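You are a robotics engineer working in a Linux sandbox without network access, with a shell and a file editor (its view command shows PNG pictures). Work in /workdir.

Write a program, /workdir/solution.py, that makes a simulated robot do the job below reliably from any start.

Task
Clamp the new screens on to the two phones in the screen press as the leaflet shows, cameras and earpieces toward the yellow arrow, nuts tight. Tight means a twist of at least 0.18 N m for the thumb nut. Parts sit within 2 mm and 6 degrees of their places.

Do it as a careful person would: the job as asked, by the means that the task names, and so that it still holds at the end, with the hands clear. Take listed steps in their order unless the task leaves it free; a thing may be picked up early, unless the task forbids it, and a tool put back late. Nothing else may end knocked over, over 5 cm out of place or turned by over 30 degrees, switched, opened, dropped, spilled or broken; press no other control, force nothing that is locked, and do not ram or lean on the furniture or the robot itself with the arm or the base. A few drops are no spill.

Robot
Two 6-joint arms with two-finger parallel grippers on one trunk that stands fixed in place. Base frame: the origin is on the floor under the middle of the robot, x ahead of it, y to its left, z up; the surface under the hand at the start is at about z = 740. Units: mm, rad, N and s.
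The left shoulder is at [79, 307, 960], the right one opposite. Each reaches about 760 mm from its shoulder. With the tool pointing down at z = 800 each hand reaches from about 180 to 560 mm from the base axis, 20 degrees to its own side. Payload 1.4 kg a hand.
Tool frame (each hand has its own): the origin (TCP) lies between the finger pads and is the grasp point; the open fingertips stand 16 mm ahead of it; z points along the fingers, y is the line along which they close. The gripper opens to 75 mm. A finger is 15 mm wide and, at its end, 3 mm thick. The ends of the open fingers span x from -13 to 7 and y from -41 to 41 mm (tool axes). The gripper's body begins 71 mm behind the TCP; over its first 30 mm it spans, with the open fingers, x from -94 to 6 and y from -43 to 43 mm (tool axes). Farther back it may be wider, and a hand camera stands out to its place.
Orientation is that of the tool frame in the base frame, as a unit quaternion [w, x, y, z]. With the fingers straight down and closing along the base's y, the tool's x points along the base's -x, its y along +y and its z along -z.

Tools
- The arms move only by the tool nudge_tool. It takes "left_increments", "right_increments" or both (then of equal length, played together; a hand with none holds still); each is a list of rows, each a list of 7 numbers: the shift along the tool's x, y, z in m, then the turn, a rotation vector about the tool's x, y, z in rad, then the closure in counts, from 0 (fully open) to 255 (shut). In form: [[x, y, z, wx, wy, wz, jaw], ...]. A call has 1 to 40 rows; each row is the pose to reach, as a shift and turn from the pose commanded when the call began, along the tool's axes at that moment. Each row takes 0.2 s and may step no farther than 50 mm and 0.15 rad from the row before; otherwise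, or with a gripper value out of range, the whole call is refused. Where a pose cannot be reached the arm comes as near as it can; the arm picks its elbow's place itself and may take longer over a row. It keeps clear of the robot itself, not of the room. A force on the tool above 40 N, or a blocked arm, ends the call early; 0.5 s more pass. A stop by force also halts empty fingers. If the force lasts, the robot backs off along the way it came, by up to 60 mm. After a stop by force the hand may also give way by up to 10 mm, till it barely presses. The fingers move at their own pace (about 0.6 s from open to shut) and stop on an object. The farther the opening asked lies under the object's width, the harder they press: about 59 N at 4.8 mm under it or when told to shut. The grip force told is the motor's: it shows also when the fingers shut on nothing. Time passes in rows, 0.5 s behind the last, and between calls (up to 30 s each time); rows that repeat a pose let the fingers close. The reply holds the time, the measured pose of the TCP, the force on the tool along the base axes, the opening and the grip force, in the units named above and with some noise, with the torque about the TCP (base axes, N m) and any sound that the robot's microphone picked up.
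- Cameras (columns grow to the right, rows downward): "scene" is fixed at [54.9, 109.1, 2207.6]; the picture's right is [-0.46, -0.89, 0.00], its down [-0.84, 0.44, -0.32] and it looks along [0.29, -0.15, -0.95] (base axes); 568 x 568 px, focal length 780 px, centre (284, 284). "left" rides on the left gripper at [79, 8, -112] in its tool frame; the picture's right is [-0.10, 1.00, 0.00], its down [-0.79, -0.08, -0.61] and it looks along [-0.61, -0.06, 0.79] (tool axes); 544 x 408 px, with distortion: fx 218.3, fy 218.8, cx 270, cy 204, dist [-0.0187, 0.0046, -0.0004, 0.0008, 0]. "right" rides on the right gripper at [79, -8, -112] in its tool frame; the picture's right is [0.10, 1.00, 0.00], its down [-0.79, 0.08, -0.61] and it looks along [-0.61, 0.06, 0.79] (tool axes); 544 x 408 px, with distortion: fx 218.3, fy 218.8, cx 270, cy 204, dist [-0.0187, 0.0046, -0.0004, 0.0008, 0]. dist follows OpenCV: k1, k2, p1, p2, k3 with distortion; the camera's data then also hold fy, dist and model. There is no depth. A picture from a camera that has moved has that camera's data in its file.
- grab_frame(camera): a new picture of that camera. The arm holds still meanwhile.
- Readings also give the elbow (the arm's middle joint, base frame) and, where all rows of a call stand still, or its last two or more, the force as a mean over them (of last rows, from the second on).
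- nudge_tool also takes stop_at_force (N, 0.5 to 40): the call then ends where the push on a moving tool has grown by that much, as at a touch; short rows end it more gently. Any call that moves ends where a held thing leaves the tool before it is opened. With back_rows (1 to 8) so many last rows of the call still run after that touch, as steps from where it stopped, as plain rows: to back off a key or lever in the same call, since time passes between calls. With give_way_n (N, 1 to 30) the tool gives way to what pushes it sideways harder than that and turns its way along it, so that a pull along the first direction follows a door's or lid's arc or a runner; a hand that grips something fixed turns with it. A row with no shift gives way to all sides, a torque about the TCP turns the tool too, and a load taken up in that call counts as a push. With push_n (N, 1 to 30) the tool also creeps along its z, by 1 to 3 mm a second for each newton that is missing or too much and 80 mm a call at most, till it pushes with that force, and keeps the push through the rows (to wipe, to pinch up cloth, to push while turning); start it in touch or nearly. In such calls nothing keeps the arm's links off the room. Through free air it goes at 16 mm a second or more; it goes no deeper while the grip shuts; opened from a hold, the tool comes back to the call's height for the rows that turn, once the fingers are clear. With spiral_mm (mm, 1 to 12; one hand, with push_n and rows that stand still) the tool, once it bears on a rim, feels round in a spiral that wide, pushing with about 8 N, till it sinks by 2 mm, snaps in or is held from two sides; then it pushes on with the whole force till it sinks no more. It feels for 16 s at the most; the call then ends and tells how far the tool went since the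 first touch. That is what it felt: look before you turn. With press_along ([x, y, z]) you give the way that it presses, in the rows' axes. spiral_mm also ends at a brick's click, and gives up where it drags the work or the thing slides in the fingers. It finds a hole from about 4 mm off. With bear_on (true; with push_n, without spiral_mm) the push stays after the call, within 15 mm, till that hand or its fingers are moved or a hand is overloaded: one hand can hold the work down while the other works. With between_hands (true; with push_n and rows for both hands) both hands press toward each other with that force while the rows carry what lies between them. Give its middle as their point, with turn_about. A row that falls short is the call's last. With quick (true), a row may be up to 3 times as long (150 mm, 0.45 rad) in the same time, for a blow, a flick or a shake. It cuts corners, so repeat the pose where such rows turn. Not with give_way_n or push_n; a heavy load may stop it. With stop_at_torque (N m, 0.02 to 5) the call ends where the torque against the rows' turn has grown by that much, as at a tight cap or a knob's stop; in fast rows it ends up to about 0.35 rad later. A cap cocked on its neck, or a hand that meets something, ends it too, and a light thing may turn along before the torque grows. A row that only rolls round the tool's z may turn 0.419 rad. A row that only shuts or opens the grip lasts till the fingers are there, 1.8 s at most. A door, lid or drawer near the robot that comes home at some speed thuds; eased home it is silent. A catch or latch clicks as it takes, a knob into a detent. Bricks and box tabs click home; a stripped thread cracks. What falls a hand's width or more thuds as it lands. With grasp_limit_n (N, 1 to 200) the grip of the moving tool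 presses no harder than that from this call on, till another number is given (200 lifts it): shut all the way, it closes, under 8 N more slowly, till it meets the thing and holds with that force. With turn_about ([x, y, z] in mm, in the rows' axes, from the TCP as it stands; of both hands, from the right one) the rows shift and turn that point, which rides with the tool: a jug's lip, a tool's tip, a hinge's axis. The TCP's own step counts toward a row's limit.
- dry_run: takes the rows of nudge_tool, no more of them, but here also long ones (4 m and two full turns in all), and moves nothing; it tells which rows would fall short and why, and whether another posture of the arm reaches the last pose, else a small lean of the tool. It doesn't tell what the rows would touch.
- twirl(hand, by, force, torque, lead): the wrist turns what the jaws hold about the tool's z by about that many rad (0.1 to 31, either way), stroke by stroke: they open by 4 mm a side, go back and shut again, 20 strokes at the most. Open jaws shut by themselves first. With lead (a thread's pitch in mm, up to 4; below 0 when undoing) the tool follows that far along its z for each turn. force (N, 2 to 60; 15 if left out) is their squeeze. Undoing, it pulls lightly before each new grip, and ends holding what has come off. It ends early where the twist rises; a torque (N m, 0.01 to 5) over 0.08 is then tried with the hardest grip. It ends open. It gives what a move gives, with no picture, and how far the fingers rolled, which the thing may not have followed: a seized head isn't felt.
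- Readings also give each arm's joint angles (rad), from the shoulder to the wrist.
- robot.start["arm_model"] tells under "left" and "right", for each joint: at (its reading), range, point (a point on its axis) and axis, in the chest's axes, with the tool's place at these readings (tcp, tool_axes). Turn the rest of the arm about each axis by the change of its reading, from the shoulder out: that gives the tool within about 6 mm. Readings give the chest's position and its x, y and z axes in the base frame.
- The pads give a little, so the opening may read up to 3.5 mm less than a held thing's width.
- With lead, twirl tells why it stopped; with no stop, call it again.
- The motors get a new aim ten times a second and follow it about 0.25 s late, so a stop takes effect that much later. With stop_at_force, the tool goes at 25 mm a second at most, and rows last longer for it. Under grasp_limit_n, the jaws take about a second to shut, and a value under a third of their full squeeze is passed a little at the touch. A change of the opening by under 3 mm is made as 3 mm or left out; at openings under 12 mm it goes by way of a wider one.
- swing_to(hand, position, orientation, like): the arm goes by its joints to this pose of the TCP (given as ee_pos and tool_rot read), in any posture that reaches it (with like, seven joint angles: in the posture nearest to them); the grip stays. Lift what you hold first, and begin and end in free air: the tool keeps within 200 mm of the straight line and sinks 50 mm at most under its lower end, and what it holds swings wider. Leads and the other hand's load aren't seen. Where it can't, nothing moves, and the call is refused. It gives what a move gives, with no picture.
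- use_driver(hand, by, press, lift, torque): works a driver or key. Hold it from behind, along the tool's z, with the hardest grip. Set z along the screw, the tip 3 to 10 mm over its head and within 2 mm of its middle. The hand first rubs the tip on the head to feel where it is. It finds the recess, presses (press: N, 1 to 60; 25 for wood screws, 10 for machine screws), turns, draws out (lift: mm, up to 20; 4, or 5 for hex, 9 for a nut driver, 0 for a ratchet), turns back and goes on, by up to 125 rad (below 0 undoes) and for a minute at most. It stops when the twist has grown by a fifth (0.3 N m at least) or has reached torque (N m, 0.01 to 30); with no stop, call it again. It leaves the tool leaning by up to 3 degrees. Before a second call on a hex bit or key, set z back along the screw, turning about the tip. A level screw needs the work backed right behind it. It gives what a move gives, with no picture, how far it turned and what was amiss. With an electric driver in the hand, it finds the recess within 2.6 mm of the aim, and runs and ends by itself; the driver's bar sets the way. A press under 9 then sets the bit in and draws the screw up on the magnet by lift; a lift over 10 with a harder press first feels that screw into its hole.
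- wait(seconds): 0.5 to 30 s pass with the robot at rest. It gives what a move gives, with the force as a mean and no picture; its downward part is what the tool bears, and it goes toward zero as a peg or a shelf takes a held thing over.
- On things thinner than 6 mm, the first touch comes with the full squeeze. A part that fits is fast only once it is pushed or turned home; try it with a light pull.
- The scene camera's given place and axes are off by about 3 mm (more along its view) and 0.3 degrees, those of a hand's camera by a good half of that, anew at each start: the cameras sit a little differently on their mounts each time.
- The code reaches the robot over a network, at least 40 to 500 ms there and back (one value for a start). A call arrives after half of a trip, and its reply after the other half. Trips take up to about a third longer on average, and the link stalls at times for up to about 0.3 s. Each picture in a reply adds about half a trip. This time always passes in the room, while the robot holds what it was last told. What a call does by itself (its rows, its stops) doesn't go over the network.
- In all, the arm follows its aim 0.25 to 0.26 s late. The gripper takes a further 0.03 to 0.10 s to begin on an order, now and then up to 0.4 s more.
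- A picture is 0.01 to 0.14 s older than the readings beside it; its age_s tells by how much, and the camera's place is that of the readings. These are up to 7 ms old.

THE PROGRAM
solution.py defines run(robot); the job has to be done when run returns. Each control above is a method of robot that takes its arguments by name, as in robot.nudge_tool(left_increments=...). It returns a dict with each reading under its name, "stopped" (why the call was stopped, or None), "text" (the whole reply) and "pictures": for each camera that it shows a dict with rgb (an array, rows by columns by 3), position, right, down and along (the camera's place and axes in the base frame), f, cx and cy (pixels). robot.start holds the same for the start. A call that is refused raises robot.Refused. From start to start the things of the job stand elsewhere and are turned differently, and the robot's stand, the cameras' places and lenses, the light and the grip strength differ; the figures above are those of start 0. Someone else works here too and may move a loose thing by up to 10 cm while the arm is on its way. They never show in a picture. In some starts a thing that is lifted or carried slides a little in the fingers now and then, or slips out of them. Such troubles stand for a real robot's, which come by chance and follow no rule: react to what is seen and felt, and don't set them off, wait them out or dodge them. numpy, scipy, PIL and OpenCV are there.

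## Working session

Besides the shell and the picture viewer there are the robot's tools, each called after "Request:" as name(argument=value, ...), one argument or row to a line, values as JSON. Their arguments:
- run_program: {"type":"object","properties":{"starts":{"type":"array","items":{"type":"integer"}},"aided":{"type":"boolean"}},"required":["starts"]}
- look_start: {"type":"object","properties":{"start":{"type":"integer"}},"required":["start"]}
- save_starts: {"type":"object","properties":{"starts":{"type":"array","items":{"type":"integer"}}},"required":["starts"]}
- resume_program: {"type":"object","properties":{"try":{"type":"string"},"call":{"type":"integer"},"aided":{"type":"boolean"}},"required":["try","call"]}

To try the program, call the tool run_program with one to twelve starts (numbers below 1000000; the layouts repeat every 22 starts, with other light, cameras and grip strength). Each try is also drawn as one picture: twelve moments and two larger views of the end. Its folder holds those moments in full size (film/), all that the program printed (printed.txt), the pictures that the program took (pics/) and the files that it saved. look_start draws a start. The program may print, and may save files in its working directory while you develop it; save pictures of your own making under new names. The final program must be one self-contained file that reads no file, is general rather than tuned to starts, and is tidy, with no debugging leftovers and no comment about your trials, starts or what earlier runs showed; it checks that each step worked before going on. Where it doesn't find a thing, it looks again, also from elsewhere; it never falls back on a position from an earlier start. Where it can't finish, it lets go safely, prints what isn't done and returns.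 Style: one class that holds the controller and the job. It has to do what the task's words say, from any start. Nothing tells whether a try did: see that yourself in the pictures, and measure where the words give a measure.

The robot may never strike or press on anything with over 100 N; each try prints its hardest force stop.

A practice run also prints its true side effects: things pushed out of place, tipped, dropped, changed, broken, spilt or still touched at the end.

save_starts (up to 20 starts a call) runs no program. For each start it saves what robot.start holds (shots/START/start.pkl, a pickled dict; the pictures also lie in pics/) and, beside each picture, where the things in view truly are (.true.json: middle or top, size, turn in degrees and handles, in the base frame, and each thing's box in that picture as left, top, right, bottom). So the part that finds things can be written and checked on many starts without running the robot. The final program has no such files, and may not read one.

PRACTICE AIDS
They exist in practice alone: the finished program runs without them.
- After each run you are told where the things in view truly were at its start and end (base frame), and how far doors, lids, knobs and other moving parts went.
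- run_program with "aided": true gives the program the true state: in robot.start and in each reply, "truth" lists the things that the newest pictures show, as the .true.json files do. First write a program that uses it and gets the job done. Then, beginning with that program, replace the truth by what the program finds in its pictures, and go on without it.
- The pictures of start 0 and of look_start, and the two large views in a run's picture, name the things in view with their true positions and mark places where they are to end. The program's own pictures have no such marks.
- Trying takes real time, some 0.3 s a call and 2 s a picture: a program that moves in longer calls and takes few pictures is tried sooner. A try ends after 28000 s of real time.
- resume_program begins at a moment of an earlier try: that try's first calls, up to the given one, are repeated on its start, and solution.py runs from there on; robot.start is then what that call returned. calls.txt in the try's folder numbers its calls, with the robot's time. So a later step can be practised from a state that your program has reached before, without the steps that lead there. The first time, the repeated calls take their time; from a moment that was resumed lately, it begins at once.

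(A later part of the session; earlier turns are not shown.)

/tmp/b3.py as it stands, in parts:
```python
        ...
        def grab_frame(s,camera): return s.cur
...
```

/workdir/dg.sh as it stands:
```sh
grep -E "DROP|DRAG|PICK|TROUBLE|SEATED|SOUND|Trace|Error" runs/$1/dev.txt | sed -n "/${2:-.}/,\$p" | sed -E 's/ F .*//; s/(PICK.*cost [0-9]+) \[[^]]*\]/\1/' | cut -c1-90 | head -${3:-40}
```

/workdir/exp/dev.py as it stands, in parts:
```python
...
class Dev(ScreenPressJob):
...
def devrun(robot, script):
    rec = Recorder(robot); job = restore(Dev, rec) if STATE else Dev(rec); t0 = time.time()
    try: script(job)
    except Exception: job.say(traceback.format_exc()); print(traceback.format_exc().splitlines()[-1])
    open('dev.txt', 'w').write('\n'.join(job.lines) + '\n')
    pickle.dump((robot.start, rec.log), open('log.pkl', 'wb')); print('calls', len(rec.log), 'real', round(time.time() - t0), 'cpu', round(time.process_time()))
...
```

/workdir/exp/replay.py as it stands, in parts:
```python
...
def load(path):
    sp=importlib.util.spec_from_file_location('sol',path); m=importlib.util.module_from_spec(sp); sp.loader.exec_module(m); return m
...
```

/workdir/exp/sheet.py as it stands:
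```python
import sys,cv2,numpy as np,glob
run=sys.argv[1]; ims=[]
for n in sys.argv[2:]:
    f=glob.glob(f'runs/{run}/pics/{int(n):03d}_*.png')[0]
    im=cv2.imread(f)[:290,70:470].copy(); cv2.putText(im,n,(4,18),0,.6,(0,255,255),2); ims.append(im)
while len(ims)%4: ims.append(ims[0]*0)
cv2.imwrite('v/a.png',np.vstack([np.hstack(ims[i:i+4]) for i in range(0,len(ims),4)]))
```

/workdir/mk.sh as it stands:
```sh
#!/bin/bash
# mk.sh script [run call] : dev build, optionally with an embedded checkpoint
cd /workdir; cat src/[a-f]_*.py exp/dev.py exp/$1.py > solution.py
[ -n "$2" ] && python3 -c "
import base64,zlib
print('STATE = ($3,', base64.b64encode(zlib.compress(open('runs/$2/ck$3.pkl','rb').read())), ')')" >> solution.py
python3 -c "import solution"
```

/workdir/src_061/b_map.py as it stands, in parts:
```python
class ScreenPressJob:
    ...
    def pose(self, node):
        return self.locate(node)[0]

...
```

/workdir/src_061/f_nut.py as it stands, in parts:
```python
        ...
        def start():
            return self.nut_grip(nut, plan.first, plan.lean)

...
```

View /workdir/v/a.png

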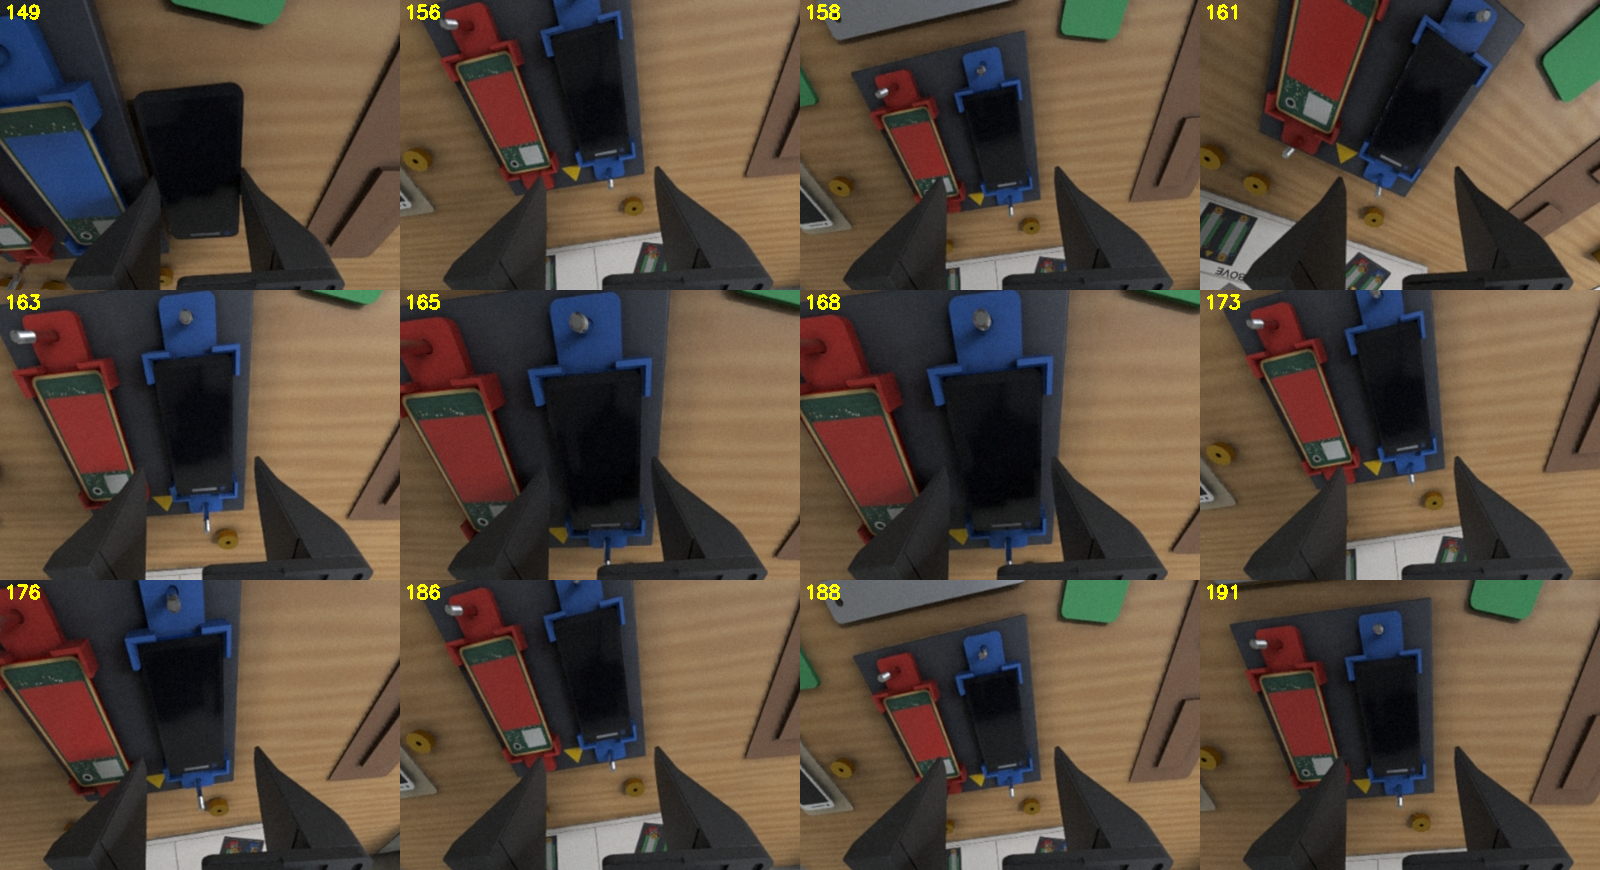

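```bash
cd /workdir && sed -n 15,42p src/a_head.py; sed -n 170,232p src/a_head.py; cat src/b_map.py
```

```text
from scipy.optimize import linear_sum_assignment
from scipy.spatial.transform import Rotation

DEG = np.pi / 180
ORIGIN = (0, 0, 0)

# The press.
PLATE_TOP, BRACKET_TOP, POST_TOP, POST_X, BAY_Y = 14.0, 35.0, 62.7, 80.0, 46.0
RISER, BAR_TOP, THREAD_TOP, PITCH = 11.0, 48.3, 54.3, 1.0
ON_POSTS, IN_POCKET = ("mould", "bar", "nut"), ("phone", "screen", "pad")

# Colours as limits on log(red / green), log(blue / green) and brightness.
WOOD = np.array([140.0, 110.0, 76.0])
COLOURS = {
    "red": ((0.6, -0.5, 5), (9, 0.5, 999)),
    "blue": ((-9, 0.28, 5), (-0.22, 9, 999)),
    "green": ((-9, -0.8, 5), (-0.25, 0.08, 999)),
    "board": ((-9, -0.8, 5), (-0.01, 0.2, 110)),
    "cream": ((-0.08, -0.62, 50), (0.25, -0.06, 999)),
    "yellow": ((-0.05, -9, 5), (0.6, -0.56, 999)),
    "slate": ((-0.2, -0.17, 18), (0.13, 0.25, 110)),
    "black": ((-0.26, -0.22, 0), (0.2, 0.38, 75)),
    "grey": ((-0.13, -0.18, 40), (0.12, 0.2, 999)),
    "white": ((-0.13, -0.15, 70), (0.12, 0.2, 999)),
    "wood": ((0.12, -0.62, 40), (0.4, -0.2, 999)),
}


    return np.vstack([*(piece.points, other)[::way], lines[:, :3]]), np.vstack([way * piece.along] * 2 + [lines[:, 3:]])


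def mark(outline, height, colour, noise=1.0):
    return prism(outline, height, height, colour, noise=noise)


def holes(places, radius, height, colour):
    return [prism(disc(x, 0, radius), height, height, colour, hole=True) for x in places]


def press_shape():
    paint = PLATE_TOP + 0.2
    return [prism(box(-99.9, 99.9, -89.7, 89.7), 0, PLATE_TOP - 0.5, "slate"),
            mark(box(-65, 65, 31, 61), paint, "blue"),
            mark(box(-65, 65, -61, -31), paint, "red"),
            mark(np.array([[70.3, -13.1], [92.5, 0], [70.3, 13.1]]), paint, "yellow"),
            *[prism(disc(x, y, 3), PLATE_TOP, POST_TOP) for x in (POST_X, -POST_X) for y in (BAY_Y, -BAY_Y)]]


def mould_shape(colour):
    pieces = [prism(rounded(92.1, 18, 5), 0, 8, colour), *holes((POST_X, -POST_X), 3.5, 8, colour)]
    for x, y in itertools.product((1, -1), repeat=2):
        pieces += [prism(box(45.5 * x, 63.5 * x, 18 * y, 32.5 * y), 0, 8),
                   prism(box(45.5 * x, 63.5 * x, 29.8 * y, 32.5 * y), 8, 21, colour),
                   prism(box(60.8 * x, 63.5 * x, 14.5 * y, 32.5 * y), 8, 21, colour)]
    return pieces


def phone_shape(colour):
    return [prism(rounded(59, 28, 6.5), 0, 6.4), mark(rounded(58.2, 27.1, 6), 6.45, "cream", 1.2),
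            mark(rounded(56.2, 25.1, 4), 6.5, "board", 1.2), mark(box(-42.6, 24.6, -23, 23), 6.5, colour, 1.2),
            mark(box(29.3, 50.6, -2.5, 20), 6.5, "white")]


def screen_shape(colour):
    display = [mark(box(-53.7, 47.7, -25.05, 25.05), 2.7, "black")] if colour == "white" else []
    return [prism(rounded(59, 28, 6.7), 0.6, 2.7, colour), *display]


def pad_shape():
    return [prism(rounded(59, 28, 7), 0, 7.2, "green")]


def bar_shape():
    return [prism(rounded(92, 15, 5), 0, 10, "grey"), *holes((POST_X, -POST_X), 3.5, 10, "grey")]


def nut_shape():
    return [prism(disc(0, 0, 13.65, 32), 4.8, 16, "yellow"), prism(disc(0, 0, 6.7), 0, 4.8, "yellow"),
            *holes((0,), 3.3, 16, "yellow"), *holes((0,), 3.3, 0, "yellow")]


# The block under each phone and screen, and its share of the mat;
# both are made higher, so that no finger is set on them.
TRAY = [prism(box(-48, 48, -16, 16), 0, RISER + 3.7), prism(box(-78, 78, -46, 46), 0, 3 + 3.7)]

# A finger's corners in the tool frame (y outward from its pad), and the lines that outline it.
FINGER = np.array([(7, 0, 16), (7, 2.8, 16), (7.1, 7.6, -11.3), (6.9, 23.3, -48.1), (15.6, 17.6, -62),
                   (-7.3, 0, 14.5), (-36, 0, -27), (15, 0, -70)])
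FINGER_LINES = [(1, 2, 8), (2, 3, 16), (3, 4, 5), (6, 5, 16)]
RACK = np.array([(26.8, -30, -74.1), (26.8, 30, -74.1)])

class ScreenPressJob:
    """Finds the parts, drives both arms and stacks the two bays of the press."""

    ARM_ERROR = spread(1.5, 1.5, 1.5, 0.3, 0.3, 0.3)
    TABLE_SLACK = spread(4, 4, 0.3, 0.2, 0.2, 3)
    GRIP_SLACK, FREE_SLACK = spread(0.4, 0.15, 2.5, 1, 4, 0.25), spread(2, 2, 2.5, 4, 4, 2)
    FRICTION = np.array([4, 14, 5, 7, 8, 7]) * 1e-3
    SIDESTEP = np.array([9, 0, 0, 0, -22, 20]) * 1e-3
    STIFFNESS = np.array([80, 80, 80, 10, 10, 10]) * 1e3
    JOINT_LOW = np.array([-1.5, -1.4, STRAIGHT + 0.3, -1.46, -1.46, -1.98])
    JOINT_HIGH = np.array([1.5, 1.9, 1.41, 1.46, 1.46, 1.98])
    CRUISE = 85.0
    TIP_HEIGHT = {"mould": 1.5, "phone": -0.5, "screen": -0.3, "pad": 1.3, "bar": 2.0, "nut": 5.0}
    SQUEEZE = {"mould": 40, "phone": 18, "screen": 10, "pad": 12, "bar": 45, "nut": 25}
    # How a dropped part may lie: its roll in degrees, and in how many directions that is tried.
    TUMBLES = {"mould": ((15, 2), (40, 2), (65, 2), (90, 2), (180, 1)), "bar": ((20, 2), (45, 2), (90, 1)),
               "nut": ((32, 8), (90, 12), (180, 1)), **dict.fromkeys(IN_POCKET, ((32, 1), (-32, 1), (52, 1), (-52, 1)))}
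    NUT_SQUEEZE, NUT_TORQUE = 50, 0.38
    MOST_LEAN = {"mould": 35, "phone": 40, "screen": 40, "pad": 40, "bar": 35, "nut": 35}

    def __init__(self, robot):
        self.robot, self.reply = robot, robot.start
        self.nodes, self.cov = [], np.zeros((0, 0))
        self.floor = self.add_node(None, np.eye(4), np.zeros(6))
        self.table = self.add_node(self.floor, frame((0, 0, 740)), spread(0, 0, 7, 0.1, 0.1, 0))
        self.arms, self.things, self.fixtures, self.spots = [], [], [], []
        self.wall, self.berth = -380.0, 5.0
        self.add_arm("right", -1)
        self.add_arm("left", 1)
        self.press = self.add_thing("press", press_shape())
        self.phones = [self.add_thing("phone", phone_shape(c), c, RISER) for c in ("blue", "red")]
        self.moulds = [self.add_thing("mould", mould_shape(c), c) for c in ("blue", "red")]
        self.pads = [self.add_thing("pad", pad_shape()) for _ in range(2)]
        white_screen, self.black_screen = [self.add_thing("screen", screen_shape(c), c, RISER)
                                           for c in ("white", "black")]
        self.screens = [self.black_screen, white_screen]
        self.bars = [self.add_thing("bar", bar_shape()) for _ in range(2)]
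        self.nuts = [self.add_thing("nut", nut_shape()) for _ in range(4)]

    # The map: a tree of frames whose errors share one covariance.

    def add_states(self, sigmas):
        first = len(self.cov)
        self.cov = np.pad(self.cov, (0, len(sigmas)))
        self.cov[first:, first:] = np.diag(np.square(sigmas))
        return slice(first, len(self.cov))

    def add_node(self, parent, local, sigmas, arm=None):
        node = SimpleNamespace(number=len(self.nodes), parent=parent, local=local, arm=arm, kind=None,
                               states=self.add_states(sigmas))
        self.nodes.append(node)
        return node

    def add_arm(self, name, side):
        """An arm with unknown errors, which add up to a few mm only in front of its shoulder."""
        arm = SimpleNamespace(name=name, side=side, shoulder=np.array([60, 300 * side, 960.0]),
                              errors=np.zeros(12), sag=np.zeros(6), gains=None, held=None, jaw=0,
                              anchored=False, parked=False, surveyed=False)
        arm.states = self.add_states(np.array([0.8, 1, 1, 3, 3, 3, 0, 0.7, 0.7, 2.5, 2.5, 2.5]) * DEG)
        arm.command = self.read_pose(arm)
        arm.mounts = [inv(arm.command) @ self.camera_pose(self.reply["pictures"][name])]
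        arm.foot = self.add_node(self.floor, frame(arm.shoulder), spread(15, 15, 15, 0.3, 0.3, 0))
        arm.tool = self.add_node(arm.foot, np.eye(4), self.ARM_ERROR, arm)
        arm.camera = self.add_node(arm.tool, arm.mounts[0], spread(1.8, 1.8, 2.5, 0.15, 0.15, 0.15))
        arm.joints = inverse(ORIGIN, hand_pose((290, 0, -80)))
        self.arms.append(arm)
        self.fuse(arm.tool, self.floor, np.diag([1, 1, 1, 0, 0, 0]) / 2.5**2, np.zeros(6))
        self.note_joints(arm, inverse(arm.shoulder, arm.command))

    def add_thing(self, kind, pieces, colour="", rest=0.0):
        thing = self.add_node(self.table, np.eye(4), np.zeros(6))
        vars(thing).update(kind=kind, name=f"{colour} {kind}".strip(), pieces=pieces, rest=rest,
                           size=np.r_[2 * pieces[0].outline.max(0), pieces[0].top], middle=pieces[0].corners.mean(0),
                           corners=np.vstack([piece.corners for piece in pieces]), last=None, stances=[],
                           found=False, known=False, tumbled=False, done=False, doubted=False, tight=False)
        self.things.append(thing)
        return thing

    def add_tray(self, thing):
        """Maps what a phone or screen lies on."""
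        for piece in TRAY:
            fixture = self.add_node(thing, frame((0, 0, -RISER)), np.zeros(6))
            vars(fixture).update(pieces=[piece], size=np.ptp(piece.corners, axis=0), corners=piece.corners, found=True)
            self.attach(fixture, self.table)
            self.fixtures.append(fixture)

    def read_pose(self, arm):
        w, x, y, z = self.reply[f"{arm.name}_tool_rot"]
        return frame(self.reply[f"{arm.name}_ee_pos"], Rotation.from_quat([x, y, z, w]).as_rotvec())

    def opening(self, arm):
        return self.reply[f"{arm.name}_gripper_width"]

    @staticmethod
    def camera_pose(picture):
        axes = np.array([picture["right"], picture["down"], picture["along"]]).T
        return frame(picture["position"], Rotation.from_matrix(axes).as_rotvec())

    @staticmethod
    def error_terms(arm, joints):
        """How an arm's offsets and its give under its own weight add to its joint angles."""
        pose, motions = forward(arm.shoulder, joints)
        centre = apply(pose, (-44, 0, -130))
        drop = -(motions[2] + np.cross(motions[3:].T, centre)[:, 2]) / 300
        return np.c_[np.eye(6), np.diag(drop - [0, 1, 1, 0, 0, 0])]

    def locate(self, node):
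        """A frame's pose in the base frame, and how each state moves it."""
        if node.parent is not None:
            base, jacobian = self.locate(node.parent)
        else:
            base, jacobian = np.eye(4), np.zeros((6, len(self.cov)))
        if node.arm is not None:
            arm = node.arm
            terms = self.error_terms(arm, arm.joints)
            tool, motions = forward(ORIGIN, arm.joints + terms @ arm.errors)
            jacobian[:, arm.states] = adjoint(base) @ motions @ terms
            base = base @ tool
        pose = base @ node.local
        jacobian[:, node.states] += adjoint(pose)
        return pose, jacobian

    def pose(self, node):
        return self.locate(node)[0]

    def relate(self, node, other):
        """The node's pose in the other's frame, and how each state moves it in its own axes."""
        (pose, jacobian), (base, base_jacobian) = self.locate(node), self.locate(other)
        return inv(base) @ pose, adjoint(inv(pose)) @ (jacobian - base_jacobian)

    def attach(self, node, parent):
        change = np.eye(len(self.cov))
        node.local, change[node.states] = self.relate(node, parent)
        node.parent, self.cov = parent, change @ self.cov @ change.T

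    def loosen(self, node, sigmas, keep=1.0):
        """Makes a frame less certain. A nut is round, so its frame is never turned."""
        self.cov[node.states] *= keep
        self.cov[:, node.states] *= keep
        self.cov[node.states, node.states] += np.diag(np.square(sigmas) * (1, 1, 1, 1, 1, node.kind != "nut"))

    def fuse(self, node, other, information, pull):
        """Takes in a measurement of the node's pose in the other's frame, in information form."""
        before, jacobian = self.relate(node, other)
        link = self.cov @ jacobian.T
        prior = jacobian @ link
        gain = link @ inv(np.eye(6) + information @ prior)
        goal = before @ unpack(jacobian @ gain @ pull)
        for _ in range(2):
            step = link @ solve(prior + 1e-12 * np.eye(6), pack(inv(self.relate(node, other)[0]) @ goal))
            for each in self.nodes:
                each.local = each.local @ unpack(step[each.states])
            for arm in self.arms:
                arm.errors = arm.errors + step[arm.states]
        self.cov = self.cov - gain @ information @ link.T
        self.cov = (self.cov + self.cov.T) / 2

    def note_joints(self, arm, joints):
        """Takes in new joint readings; the unexplained part of the arm's error fades as it moves."""
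        keep = 0.93 * np.exp(-norm(joints - arm.joints) / 0.1)
        arm.joints = joints
        arm.tool.local = unpack(keep * pack(arm.tool.local))
        self.loosen(arm.tool, self.ARM_ERROR * np.sqrt(1 - keep**2), keep)
```

```bash
cd /workdir && cat > exp/pl.py <<'E'
import json,glob,sys
r=sys.argv[1]; a,b=int(sys.argv[2]),int(sys.argv[3])
calls=[l.split() for l in open(f'runs/{r}/calls.txt')]
g=[c for c in calls if c[3]=='grab_frame']
fs=sorted([f for f in glob.glob(f'runs/{r}/pics/*.json') if '/000_' not in f],key=lambda f:int(f.split('/')[-1].split('_')[0]))
for f,c in zip(fs,g):
    if a<=int(c[0])<=b:
        j=json.load(open(f)); print(f.split('/')[-1][:5],'c'+c[0],*[round(x) for x in j['position']],end=' | ')
E
python3 exp/pl.py 061_start169 300 760
```

```text
349_r c302 362 0 933 | 353_r c305 623 -385 937 | 355_r c307 624 -392 886 | 357_r c309 622 -392 885 | 359_r c311 624 -392 886 | 361_r c313 624 -392 883 | 363_r c315 624 -394 882 | 367_r c318 308 -94 947 | 369_r c320 309 -93 938 | 371_r c322 310 -94 938 | 373_r c324 310 -93 938 | 375_r c326 310 -93 937 | 377_r c328 308 -93 925 | 379_r c330 308 -92 925 | 383_r c334 308 -93 967 | 387_l c337 524 98 850 | 389_l c339 524 100 799 | 391_l c341 525 98 797 | 393_l c343 342 -69 812 | 395_l c345 343 -68 801 | 402_r c351 257 -79 870 | 404_r c353 258 -78 823 | 406_r c355 258 -78 823 | 409_r c358 445 -77 902 | 411_r c360 448 -78 890 | 413_r c362 448 -77 889 | 415_r c364 449 -78 889 | 418_r c366 451 -77 895 | 420_r c368 450 -76 887 | 422_r c370 448 -75 893 | 424_r c372 449 -76 891 | 426_r c374 449 -77 891 | 428_r c376 449 -77 893 | 430_r c378 449 -76 887 | 432_r c380 451 -76 894 | 434_r c382 451 -75 894 | 436_r c384 451 -79 889 | 438_r c386 451 -76 892 | 440_r c388 453 -76 887 | 442_r c390 448 -76 889 | 445_r c392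 447 -77 889 | 447_r c394 447 -77 892 | 449_r c396 449 -77 894 | 451_r c398 449 -76 894 | 453_r c400 448 -76 894 | 455_r c402 448 -76 891 | 457_r c404 448 -76 892 | 459_r c406 448 -77 889 | 461_r c408 448 -76 890 | 463_r c410 449 -76 886 | 465_r c412 450 -75 892 | 467_r c414 450 -74 893 | 469_r c416 449 -74 892 | 471_r c418 450 -76 883 | 474_r c420 449 -75 880 | 478_r c424 451 -76 921 | 480_r c426 576 -138 848 | 482_r c428 583 -148 802 | 484_r c430 584 -152 800 | 487_r c432 580 -150 797 | 489_r c434 582 -150 801 | 491_r c436 578 -149 796 | 493_r c438 580 -148 804 | 495_r c440 580 -148 803 | 497_r c442 582 -148 803 | 499_r c444 584 -149 802 | 501_r c446 579 -151 795 | 503_r c448 576 -147 800 | 505_r c450 577 -148 799 | 507_r c452 577 -147 799 | 510_r c455 381 -219 811 | 512_r c457 380 -220 796 | 515_r c459 382 -217 795 | 519_r c463 472 -113 895 | 521_r c465 474 -111 848 | 523_r c467 471 -112 846 | 525_r c469 470 -111 845 | 527_r c471 469 -111 843 | 530_r c474 447 -141 917 | 532_r c476 445 -140 910 | 534_r c478 446 -143 910 | 536_r c480 446 -143 906 | 538_r c482 445 -142 906 | 540_r c484 446 -143 910 | 543_r c486 446 -141 899 | 545_r c488 446 -141 896 | 549_r c492 447 -142 940 | 552_l c495 584 180 834 | 554_l c497 580 177 789 | 556_l c499 580 178 788 | 559_l c501 580 177 785 | 561_l c503 351 -63 799 | 563_l c505 354 -66 790 | 569_r c511 314 -107 918 | 571_r c513 314 -104 873 | 573_r c515 313 -105 871 | 576_r c518 301 0 944 | 578_r c520 300 -1 935 | 580_r c522 302 -1 928 | 583_r c524 302 -1 928 | 587_r c528 302 -1 971 | 590_r c531 336 0 1001 | 592_r c533 287 0 1009 | 594_r c535 357 -51 983 | 596_r c537 355 50 983 | 599_l c540 298 134 816 | 603_l c543 326 158 833 | 605_l c545 328 161 790 | 607_l c547 327 158 791 | 609_l c549 322 161 791 | 611_l c551 324 160 791 | 613_l c553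 326 159 789 | 616_l c556 264 -18 921 | 618_l c558 264 -15 910 | 620_l c560 265 -18 910 | 624_l c564 220 -32 1003 | 628_r c567 221 -166 838 | 630_r c569 220 -167 791 | 632_r c571 222 -167 790 | 635_r c574 323 -24 916 | 637_r c576 323 -24 906 | 641_r c580 273 -26 999 | 643_r c582 224 -26 1010 | 645_r c584 293 -77 979 | 647_r c586 290 26 984 | 650_l c589 171 38 1062 | 653_l c591 294 40 1056 | 656_r c594 174 -100 1079 | 658_r c596 296 -101 1072 | 660_r c598 247 -51 911 | 662_r c600 238 -42 869 | 664_r c602 237 -46 866 | 666_r c604 236 -47 867 | 668_r c606 238 -45 868 | 670_r c608 238 -46 867 | 672_r c610 295 4 942 | 674_r c612 301 0 936 | 676_r c614 300 0 933 | 678_r c616 300 1 928 | 680_r c618 300 1 927 | 684_r c622 301 1 967 | 687_r c625 337 0 1002 | 690_r c627 287 0 1011 | 692_r c629 358 -50 981 | 694_r c631 355 52 982 | 697_l c634 294 38 1054 | 700_r c637 295 -101 1071 | 703_l c640 449 162 883 | 706_l c642 436 187 814 | 708_l c644 435 187 811 | 710_l c646 553 244 828 | 712_l c648 559 236 813 | 717_l c653 499 18 922 | 719_l c655 498 19 875 | 721_l c657 497 18 873 | 723_l c659 300 -1 943 | 725_l c661 300 0 935 | 727_l c663 299 -1 934 | 729_l c665 299 -1 930 | 731_l c667 299 0 930 | 735_l c671 300 1 971 | 738_l c674 335 -1 1005 | 740_l c676 285 -2 1012 | 744_l c679 358 38 1000 | 746_l c681 305 35 1012 | 748_l c683 372 -17 986 | 750_l c685 379 86 977 | 752_l c687 293 38 1055 | 754_l c689 294 129 1103 | 757_l c692 357 38 1003 | 759_l c694 309 35 1013 | 761_l c696 374 -16 985 | 763_l c698 381 86 979 | 766_r c701 261 -100 971 | 768_r c703 258 -97 924 | 770_r c705 259 -99 924 | 772_r c707 259 -98 924 | 775_r c709 258 -97 921 | 777_r c711 260 -98 923 | 779_r c713 260 -98 921 | 781_r c715 300 1 940 | 783_r c717 301 0 934 | 785_r c719 300 1 928 | 787_r c721 301 1 928 | 791_r c725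 302 0 969 | 794_r c728 335 0 1001 | 796_r c730 286 0 1010 | 798_r c732 356 -52 981 | 800_r c734 354 51 981 | 803_l c737 408 73 954 | 805_l c739 408 75 915 | 807_l c741 410 74 914 | 809_l c743 411 74 914 | 812_l c745 410 75 915 | 814_l c747 409 75 914 | 816_l c749 410 76 914 | 
```

```bash
cd /workdir && python3 exp/sheet.py 061_start169 549 576 580 583 587 590 592 594 599 616 620 624
```

```text
(no output)
```

View /workdir/v/a.png

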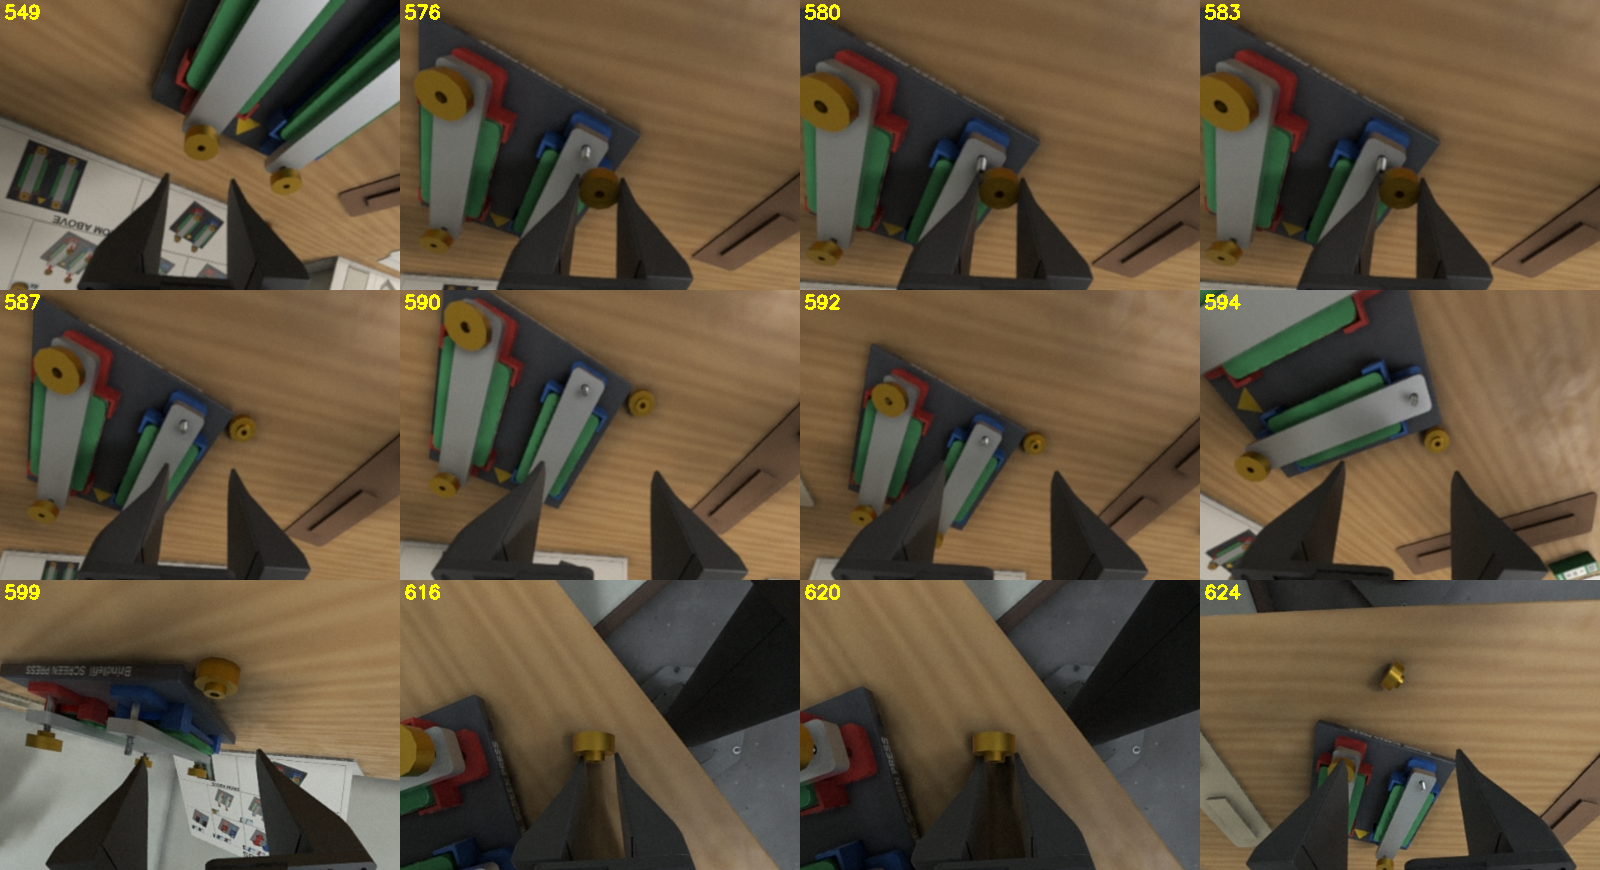

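```bash
cd /workdir && python3 exp/sheet.py 061_start169 545 552 559 561 563 569 571 573; sed -n 492,520p runs/061_start169/calls.txt | tr '\n' '|'; sed -n 232,262p src/a_head.py
```

```text
492 1125.6 s grab_frame|493 1153.4 s nudge_tool|494 1160.0 s nudge_tool|495 1160.3 s grab_frame|496 1166.0 s nudge_tool|497 1166.3 s grab_frame|498 1171.8 s nudge_tool|499 1172.1 s grab_frame|500 1174.5 s nudge_tool|501 1174.8 s grab_frame|502 1182.7 s nudge_tool|503 1183.1 s grab_frame|504 1187.0 s nudge_tool|505 1187.3 s grab_frame|506 1189.6 s nudge_tool|507 1191.8 s nudge_tool|508 1201.0 s nudge_tool|509 1202.1 s nudge_tool|510 1210.2 s nudge_tool|511 1210.5 s grab_frame|512 1214.7 s nudge_tool|513 1215.0 s grab_frame|514 1217.3 s nudge_tool|515 1217.6 s grab_frame|516 1227.5 s nudge_tool|517 1228.5 s nudge_tool|518 1228.9 s grab_frame|519 1232.2 s nudge_tool|520 1232.5 s grab_frame|

def lattice(low, high, pitch):
    axes = [np.linspace(a, b, int(np.ceil((b - a) / pitch)) + 1) for a, b in zip(low, high)]
    return np.array(list(itertools.product(*axes)))


# Points that fill a finger, and the rest of the hand with its camera.
FINGER_POINTS = np.vstack([lattice((-7.3 - 0.68 * (16 - z), 0, z),
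                                   (7, np.interp(-z, (-16, 11, 48), (2.8, 7.6, 23)), z), 6)
                           for z in (16, 12, 8, 3, -3, -11, -20, -30, -40, -50, -60)])
CAMERA = (79, 0, -112)
BODY_POINTS = np.vstack([lattice((-94, -46, -101), (10, 46, -71), 12), lattice((-84, -40, -200), (-4, 40, -101), 25),
                         lattice((0, -12, -124), (65, 12, -108), 10),
                         apply(frame(CAMERA, (0, -0.66, 0)), lattice((-14, -22, -19), (14, 22, 9), 10))])
SIGHT_LINE = np.linspace((0, 0, 14), CAMERA, 30)

# The platform that the arms stand on.
PLATFORM = np.array([(-80, -440, 780), (168, 440, 853)])
PLATFORM_POINTS = lattice(PLATFORM[0], PLATFORM[1] + 3, 20)


def box_distance(points, low, high):
    beyond = np.maximum(low - points, points - high)
    return norm(np.maximum(beyond, 0), axis=1) + np.minimum(beyond.max(1), 0)


def eased(rows):
    """Shares of a move, row by row, that starts and ends gently."""
    return (1 - np.cos(np.linspace(0, np.pi, int(np.ceil(rows)) + 1)[1:])) / 2
```

View /workdir/v/a.png

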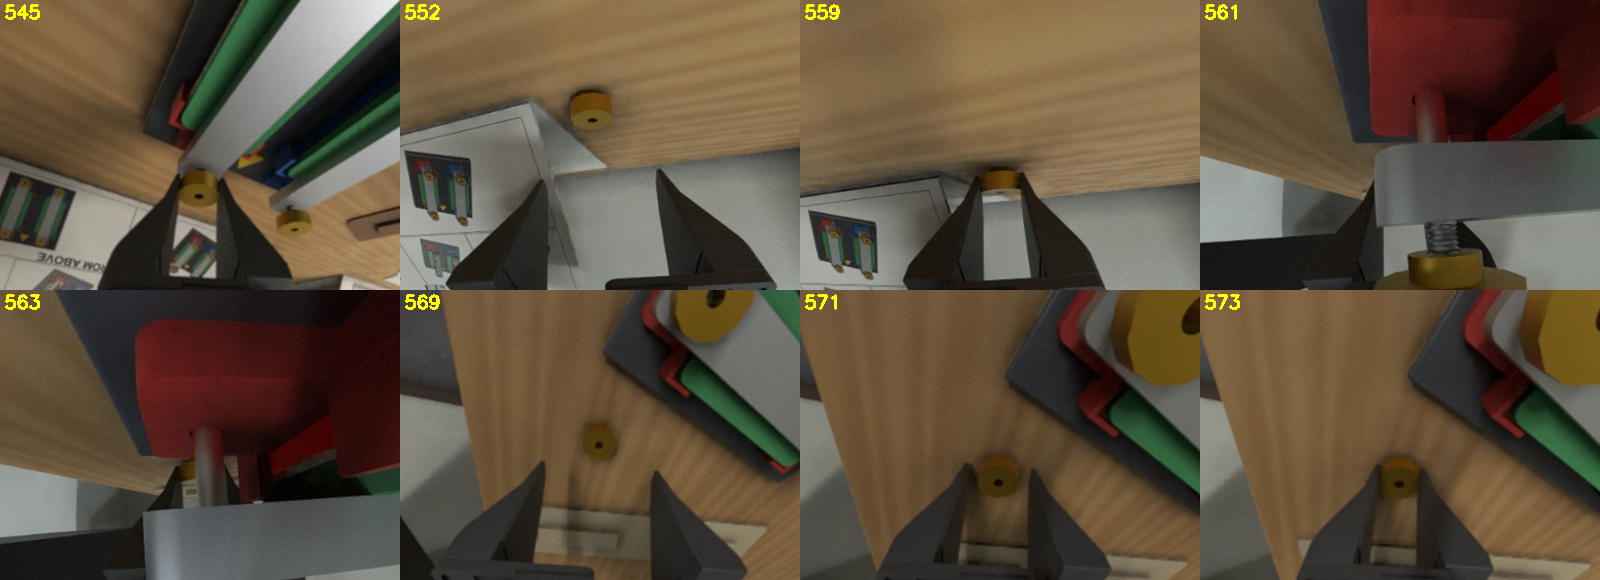

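```bash
cd /workdir && cat > solution.py <<'E'
def run(robot):
    robot.grab_frame(camera="scene")
    print(robot.start["left_ee_pos"], robot.start["left_tool_rot"])
E
```

```text
(no output)
```

Request:
resume_program(
  try="061_start169",
  call=500,
)

```text
start 169: the program ran to its end; ended at 1175 s after 1 calls; force stops 0; side effects: sp nut1 is still touched; picture: runs/062_start169/film.png
truly, at the start (base frame, mm): screen press middle [475.0, -49.0, 777.0], turned -90.0 degrees; blue phone mould middle [521.0, 110.0, 756.0], turned -93.0 degrees; screenless blue phone middle [382.0, 277.0, 760.0], turned -110.0 degrees; black phone screen middle [525.0, 224.0, 758.0], turned -110.0 degrees; pressure pad middle [330.0, 119.0, 749.0], turned -95.0 degrees; pressure bar middle [275.0, -40.0, 750.0], turned -2.0 degrees; red phone mould middle [527.0, -216.0, 756.0], turned -88.0 degrees; screenless red phone middle [320.0, -332.0, 760.0], turned -89.0 degrees; white phone screen middle [472.0, -330.0, 758.0], turned -89.0 degrees; pressure pad middle [324.0, -199.0, 749.0], turned -101.0 degrees; pressure bar middle [333.0, -35.0, 750.0], turned -1.0 degrees; thumb nut middle [655.0, 42.0, 753.0], turned -87.0 degrees; thumb nut middle [719.0, 137.0, 753.0], turned 91.0 degrees; thumb nut middle [633.0, -14.0, 753.0], turned 169.0 degrees; thumb nut middle [599.0, -313.0, 753.0], turned -168.0 degrees; brown parts mat middle [454.0, 251.0, 751.0], turned -110.0 degrees
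truly, at the end (base frame, mm): screen press middle [475.0, -49.0, 777.0], turned -90.0 degrees; blue phone mould middle [475.0, -3.0, 770.0], turned -90.0 degrees; screenless blue phone middle [474.0, -3.0, 771.0], turned -89.0 degrees; black phone screen middle [475.0, -3.0, 775.0], turned -89.0 degrees; pressure pad middle [474.0, -3.0, 780.0], turned -89.0 degrees; pressure bar middle [475.0, -95.0, 788.0], turned -90.0 degrees; red phone mould middle [475.0, -95.0, 770.0], turned -90.0 degrees; screenless red phone middle [476.0, -95.0, 771.0], turned -90.0 degrees; white phone screen middle [475.0, -96.0, 775.0], turned -90.0 degrees; pressure pad middle [475.0, -96.0, 780.0], turned -90.0 degrees; pressure bar middle [475.0, -4.0, 788.0], turned -90.0 degrees; thumb nut middle [555.0, -3.0, 807.0], turned -65.0 degrees; thumb nut middle [719.0, 136.0, 754.0], turned 91.0 degrees; thumb nut middle [556.0, -95.0, 807.0], turned -169.0 degrees; thumb nut middle [396.0, -96.0, 807.0], turned 82.0 degrees; beige parts mat middle [396.0, -331.0, 751.0], turned -89.0 degrees
[710.9, 134.9, 773.8] [0.414, 0.111, 0.901, -0.067]
```

```bash
cd /workdir && cat > exp/x14.py <<'E'
_take = Dev.take_view
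def take_view(s, arm):
    if len(s.robot.log) > 560 or (s.black_screen.done and s.pose(s.press)[1, 3] > 0): raise TimeoutError('enough')
    return _take(s, arm)
Dev.take_view = take_view
def script(job): job.run()
def run(robot): devrun(robot, script)
E
./mk.sh x14; cat exp/ed.py; cat exp/fake.py | head -30; cat exp/ck.py | head -20
```

```text
import re
def sub(path,old,new,n=1):
    p='/workdir/src/'+[f for f in __import__('os').listdir('/workdir/src') if f.startswith(path)][0]; s=open(p).read()
    assert s.count(old)>=1,('missing',old[:70]); assert n!=1 or s.count(old)==1,('many',old[:70]); open(p,'w').write(s.replace(old,new))
def method(path,name,new):
    p='/workdir/src/'+[f for f in __import__('os').listdir('/workdir/src') if f.startswith(path)][0]; s=open(p).read()
    m=re.search(r'^    def '+name+r'\(.*?(?=^    def |^    @|^    # |\Z)',s,re.S|re.M); assert m,name
    open(p,'w').write(s[:m.start()]+(new.strip('\n')+'\n\n' if new else '')+s[m.end():])
"""kinematic smoke test: perfect perception, no physics. usage: fake.py layout..."""
import sys,time; sys.path.insert(0,'/workdir/exp')
from p1 import *
from types import SimpleNamespace as NS
from scipy.spatial.transform import Rotation
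class Fake:
    class Refused(Exception): pass
    def __init__(s,job,start):
        s.job=job; s.start=start; s.r={k:v for k,v in start.items()}; s.cmd={a.name:job.read_pose(a) for a in job.arms}; s.log=[]; s.rows=0
    def put(s,h,p):
        s.cmd[h]=p; x,y,z,w=Rotation.from_matrix(p[:3,:3]).as_quat(); s.r={**s.r,h+'_ee_pos':list(p[:3,3]),h+'_tool_rot':[w,x,y,z],'stopped':None,h+'_moment':[0,0,0],'text':''}
    def swing_to(s,hand,position,orientation):
        w,x,y,z=orientation; s.put(hand,m.frame(position,Rotation.from_quat([x,y,z,w]).as_rotvec())); s.log.append(0); return s.r
    def nudge_tool(s,**k):
        s.log.append(0)
        for a in s.job.arms:
            rows=k.get(a.name+'_increments')
            if rows:
                assert len(rows)<=40; b=s.cmd[a.name]; prev=np.eye(4); s.rows+=len(rows)
                for r in rows:
                    f=m.frame(np.array(r[:3])*1000,r[3:6]); d=m.pack(np.linalg.inv(prev)@f); prev=f
                    assert np.linalg.norm(d[:3])<50 and np.linalg.norm(d[3:])<.15 and 0<=r[6]<=255,(d,r)
                    q=m.inverse(a.shoulder,b@f)
                    if (q<s.job.JOINT_LOW-.1).any() or (q>s.job.JOINT_HIGH+.1).any(): print('limit',np.round(q,2))
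                s.put(a.name,b@f); w=75*(1-r[6]/255)
                for t in s.job.things:
                    if (np.abs(m.apply(np.linalg.inv(s.job.pose(t)),m.apply(s.job.pose(a.tool),(0,0,16))))<(t.size[0]/2,8,9+6*(t.kind=="nut"))).all() and (a.held is t or a.held is None and 'grasp_limit_n' in k): w=max(w,t.size[1]-1)
                s.r[a.name+'_gripper_width']=w
        return s.r
class J(m.Dev):
import sys,glob,pickle,re
sys.path.insert(0,'/workdir/exp')
from replay import *
m=load('/workdir/solution.py'); D=m.DEG
def ck(run,call=None):
    fs=sorted(glob.glob(folder(run)+'/ck*.pkl'),key=lambda f:int(re.findall(r'ck(\d+)',f)[0]))
    f=fs[-1] if call is None else folder(run)+f'/ck{call}.pkl'
    job=m.Dev.__new__(m.Dev); vars(job).update(pickle.load(open(f,'rb'))); m.upgrade(job); job.robot=m.SimpleNamespace(log=[]); return job
```

Request:
run_program(
  starts=[169,170],
)

```text
start 169: the program ran to its end; ended at 1446 s after 562 calls; force stops 0; side effects: none; picture: runs/063_start169/film.png
truly, at the start (base frame, mm): screen press middle [475.0, -49.0, 777.0], turned -90.0 degrees; blue phone mould middle [521.0, 110.0, 756.0], turned -93.0 degrees; screenless blue phone middle [382.0, 277.0, 760.0], turned -110.0 degrees; black phone screen middle [525.0, 224.0, 758.0], turned -110.0 degrees; pressure pad middle [330.0, 119.0, 749.0], turned -95.0 degrees; pressure bar middle [275.0, -40.0, 750.0], turned -2.0 degrees; red phone mould middle [527.0, -216.0, 756.0], turned -88.0 degrees; screenless red phone middle [320.0, -332.0, 760.0], turned -89.0 degrees; white phone screen middle [472.0, -330.0, 758.0], turned -89.0 degrees; pressure pad middle [324.0, -199.0, 749.0], turned -101.0 degrees; pressure bar middle [333.0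, -35.0, 750.0], turned -1.0 degrees; thumb nut middle [655.0, 42.0, 753.0], turned -87.0 degrees; thumb nut middle [719.0, 137.0, 753.0], turned 91.0 degrees; thumb nut middle [633.0, -14.0, 753.0], turned 169.0 degrees; thumb nut middle [599.0, -313.0, 753.0], turned -168.0 degrees; brown parts mat middle [454.0, 251.0, 751.0], turned -110.0 degrees
truly, at the end (base frame, mm): screen press middle [475.0, -49.0, 777.0], turned -90.0 degrees; blue phone mould middle [475.0, -3.0, 770.0], turned -90.0 degrees; screenless blue phone middle [474.0, -3.0, 771.0], turned -90.0 degrees; black phone screen middle [475.0, -3.0, 775.0], turned -90.0 degrees; pressure pad middle [474.0, -3.0, 780.0], turned -90.0 degrees; pressure bar middle [475.0, -96.0, 788.0], turned -90.0 degrees; red phone mould middle [475.0, -96.0, 770.0], turned -90.0 degrees; pressure pad middle [475.0, -96.0, 780.0], turned -90.0 degrees; pressure bar middle [475.0, -3.0, 788.0], turned -90.0 degrees; thumb nut middle [555.0, -3.0, 807.0], turned -65.0 degrees; thumb nut middle [395.0, -4.0, 802.0], turned 177.0 degrees; thumb nut middle [556.0, -95.0, 807.0], turned -150.0 degrees; thumb nut middle [396.0, -96.0, 807.0], turned 81.0 degrees; green cable box middle [379.0, 412.0, 757.0], turned -96.0 degrees; return box right front ear middle [366.0, 512.0, 747.0], turned to 0.0 degrees (shut 90.0, open 0.0); leaflet middle [770.0, -196.0, 878.0], turned -79.0 degrees
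truly, parts that move: return box right front ear turns from 90 (shut) to 0 (open) degrees: 0 at the start, 0 to 0 on the way, 0 at the end
Trying again: the bar is not where it was.
TimeoutError: enough
calls 562 real 1237 cpu 180

start 170: the program ran to its end; ended at 283 s after 135 calls; force stops 0; side effects: none; picture: runs/063_start170/film.png
truly, at the start (base frame, mm): screen press middle [421.0, 45.0, 773.0], turned -85.0 degrees; blue phone mould middle [440.0, 221.0, 752.0], turned -82.0 degrees; screenless blue phone middle [307.0, 327.0, 756.0], turned -90.0 degrees; black phone screen middle [459.0, 327.0, 754.0], turned -90.0 degrees; pressure pad middle [266.0, 196.0, 745.0], turned -100.0 degrees; pressure bar middle [224.0, 14.0, 747.0], turned -4.0 degrees; red phone mould middle [521.0, -332.0, 752.0], turned -94.0 degrees; screenless red phone middle [323.0, -233.0, 756.0], turned -86.0 degrees; white phone screen middle [475.0, -222.0, 754.0], turned -86.0 degrees; pressure pad middle [298.0, -139.0, 745.0], turned -88.0 degrees; pressure bar middle [282.0, 34.0, 747.0], turned 4.0 degrees; thumb nut middle [566.0, 129.0, 750.0], turned -45.0 degrees; thumb nut middle [462.0, -139.0, 750.0], turned -165.0 degrees; thumb nut middle [601.0, -22.0, 750.0], turned -90.0 degrees; thumb nut middle [593.0, -77.0, 750.0], turned -159.0 degrees; beige parts mat middle [399.0, -228.0, 747.0], turned -86.0 degrees
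truly, at the end (base frame, mm): screen press middle [421.0, 45.0, 773.0], turned -85.0 degrees; blue phone mould middle [416.0, 91.0, 766.0], turned -85.0 degrees; screenless blue phone middle [417.0, 91.0, 767.0], turned -85.0 degrees; black phone screen middle [417.0, 91.0, 771.0], turned -85.0 degrees; pressure pad middle [266.0, 196.0, 745.0], turned -100.0 degrees; pressure bar middle [224.0, 14.0, 747.0], turned -4.0 degrees; red phone mould middle [425.0, 0.0, 766.0], turned -85.0 degrees; screenless red phone middle [424.0, -1.0, 767.0], turned -85.0 degrees; white phone screen middle [475.0, -222.0, 754.0], turned -86.0 degrees; pressure pad middle [298.0, -139.0, 745.0], turned -88.0 degrees; pressure bar middle [282.0, 34.0, 747.0], turned 4.0 degrees; thumb nut middle [566.0, 129.0, 750.0], turned -45.0 degrees; thumb nut middle [462.0, -139.0, 750.0], turned -165.0 degrees; thumb nut middle [601.0, -22.0, 750.0], turned -90.0 degrees; thumb nut middle [593.0, -77.0, 750.0], turned -159.0 degrees; beige parts mat middle [399.0, -228.0, 747.0], turned -86.0 degrees
TimeoutError: enough
calls 135 real 187 cpu 17
```

```bash
cd /workdir && ./dg.sh 063_start169 "PICK bar" 30; grep DOWN runs/063_start169/dev.txt; ls runs/063_start169/*.pkl runs/063_start170/*.pkl | xargs -n1 basename | tr '\n' ' '; cat runs/061_start170/pics/156_left.json
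```

```text
[205] PICK bar right lean 5 cost 1 at [275.7 -37.6 743. ]
[207] TROUBLE the bar is not where it was
[210] PICK bar right lean 5 cost 5 at [258.9  15.  743.2]
[230] SEATED bar [-0.4 -0.3 -0.  -0.1  0.1  0.1]
[230] PICK bar right lean 15 cost 11 at [334.2 -32.1 742.7]
[273] SEATED bar [-0.1 -0.2 -0.1 -0.1  0.2 -0. ]
[273] PICK nut right lean 0 cost 15 at [ 599.9 -312.9  742.2]
[313] SEATED nut [ 0.9 -0.5  0.3 -0.  -0.1 -0.3]
[313] PICK nut left lean 42 cost 43 at [657.9  42.3 742.3]
[328] PICK nut right lean 30 cost 26 at [ 323.2 -197.   742.9]
[357] SEATED nut [-0.9  0.9  0.   0.   0.1  0.2]
[357] PICK nut right lean 42 cost 51 at [634.8 -17.  742.2]
[376] PICK nut right lean 20 cost 17 at [ 525.2 -217.1  743.1]
[409] SEATED nut [ 0.3 -0.1 -0.5  0.1  0.2  0.1]
[409] PICK nut left lean 45 cost 62 at [723.5 136.5 742. ]
[442] PICK nut right lean 5 cost 1 at [ 323.3 -196.3  743.1]
[482] SEATED nut [ 0.1 -0.3  0.4 -0.2  0.3 -0.1]
[562] Traceback (most recent call last):
    if len(s.robot.log) > 560 or (s.black_screen.done and s.pose(s.press)[1, 3] > 0): rais
TimeoutError: enough
[322] DOWN [ 324. -197.   -0.]
[369] DOWN [ 527. -217.    0.]
[436] DOWN [ 324. -197.   -0.]
ck112.pkl ck14.pkl ck140.pkl ck160.pkl ck182.pkl ck205.pkl ck210.pkl ck230.pkl ck273.pkl ck313.pkl ck328.pkl ck357.pkl ck376.pkl ck409.pkl ck41.pkl ck442.pkl ck482.pkl ck559.pkl ck68.pkl ck92.pkl log.pkl ck111.pkl ck133.pkl ck16.pkl ck42.pkl ck73.pkl ck91.pkl log.pkl {"position": [366.0, 99.7, 1007.1], "right": [0.0868, 0.9958, 0.03], "down": [0.8138, -0.0883, 0.5744], "along": [0.5745, -0.0255, -0.818], "f": 218.3, "cx": 270.0, "cy": 204.0, "fy": 218.8, "dist": [-0.0187, 0.0046, -0.0004, 0.0008, 0], "model": "radial", "age_s": 0.02}
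```

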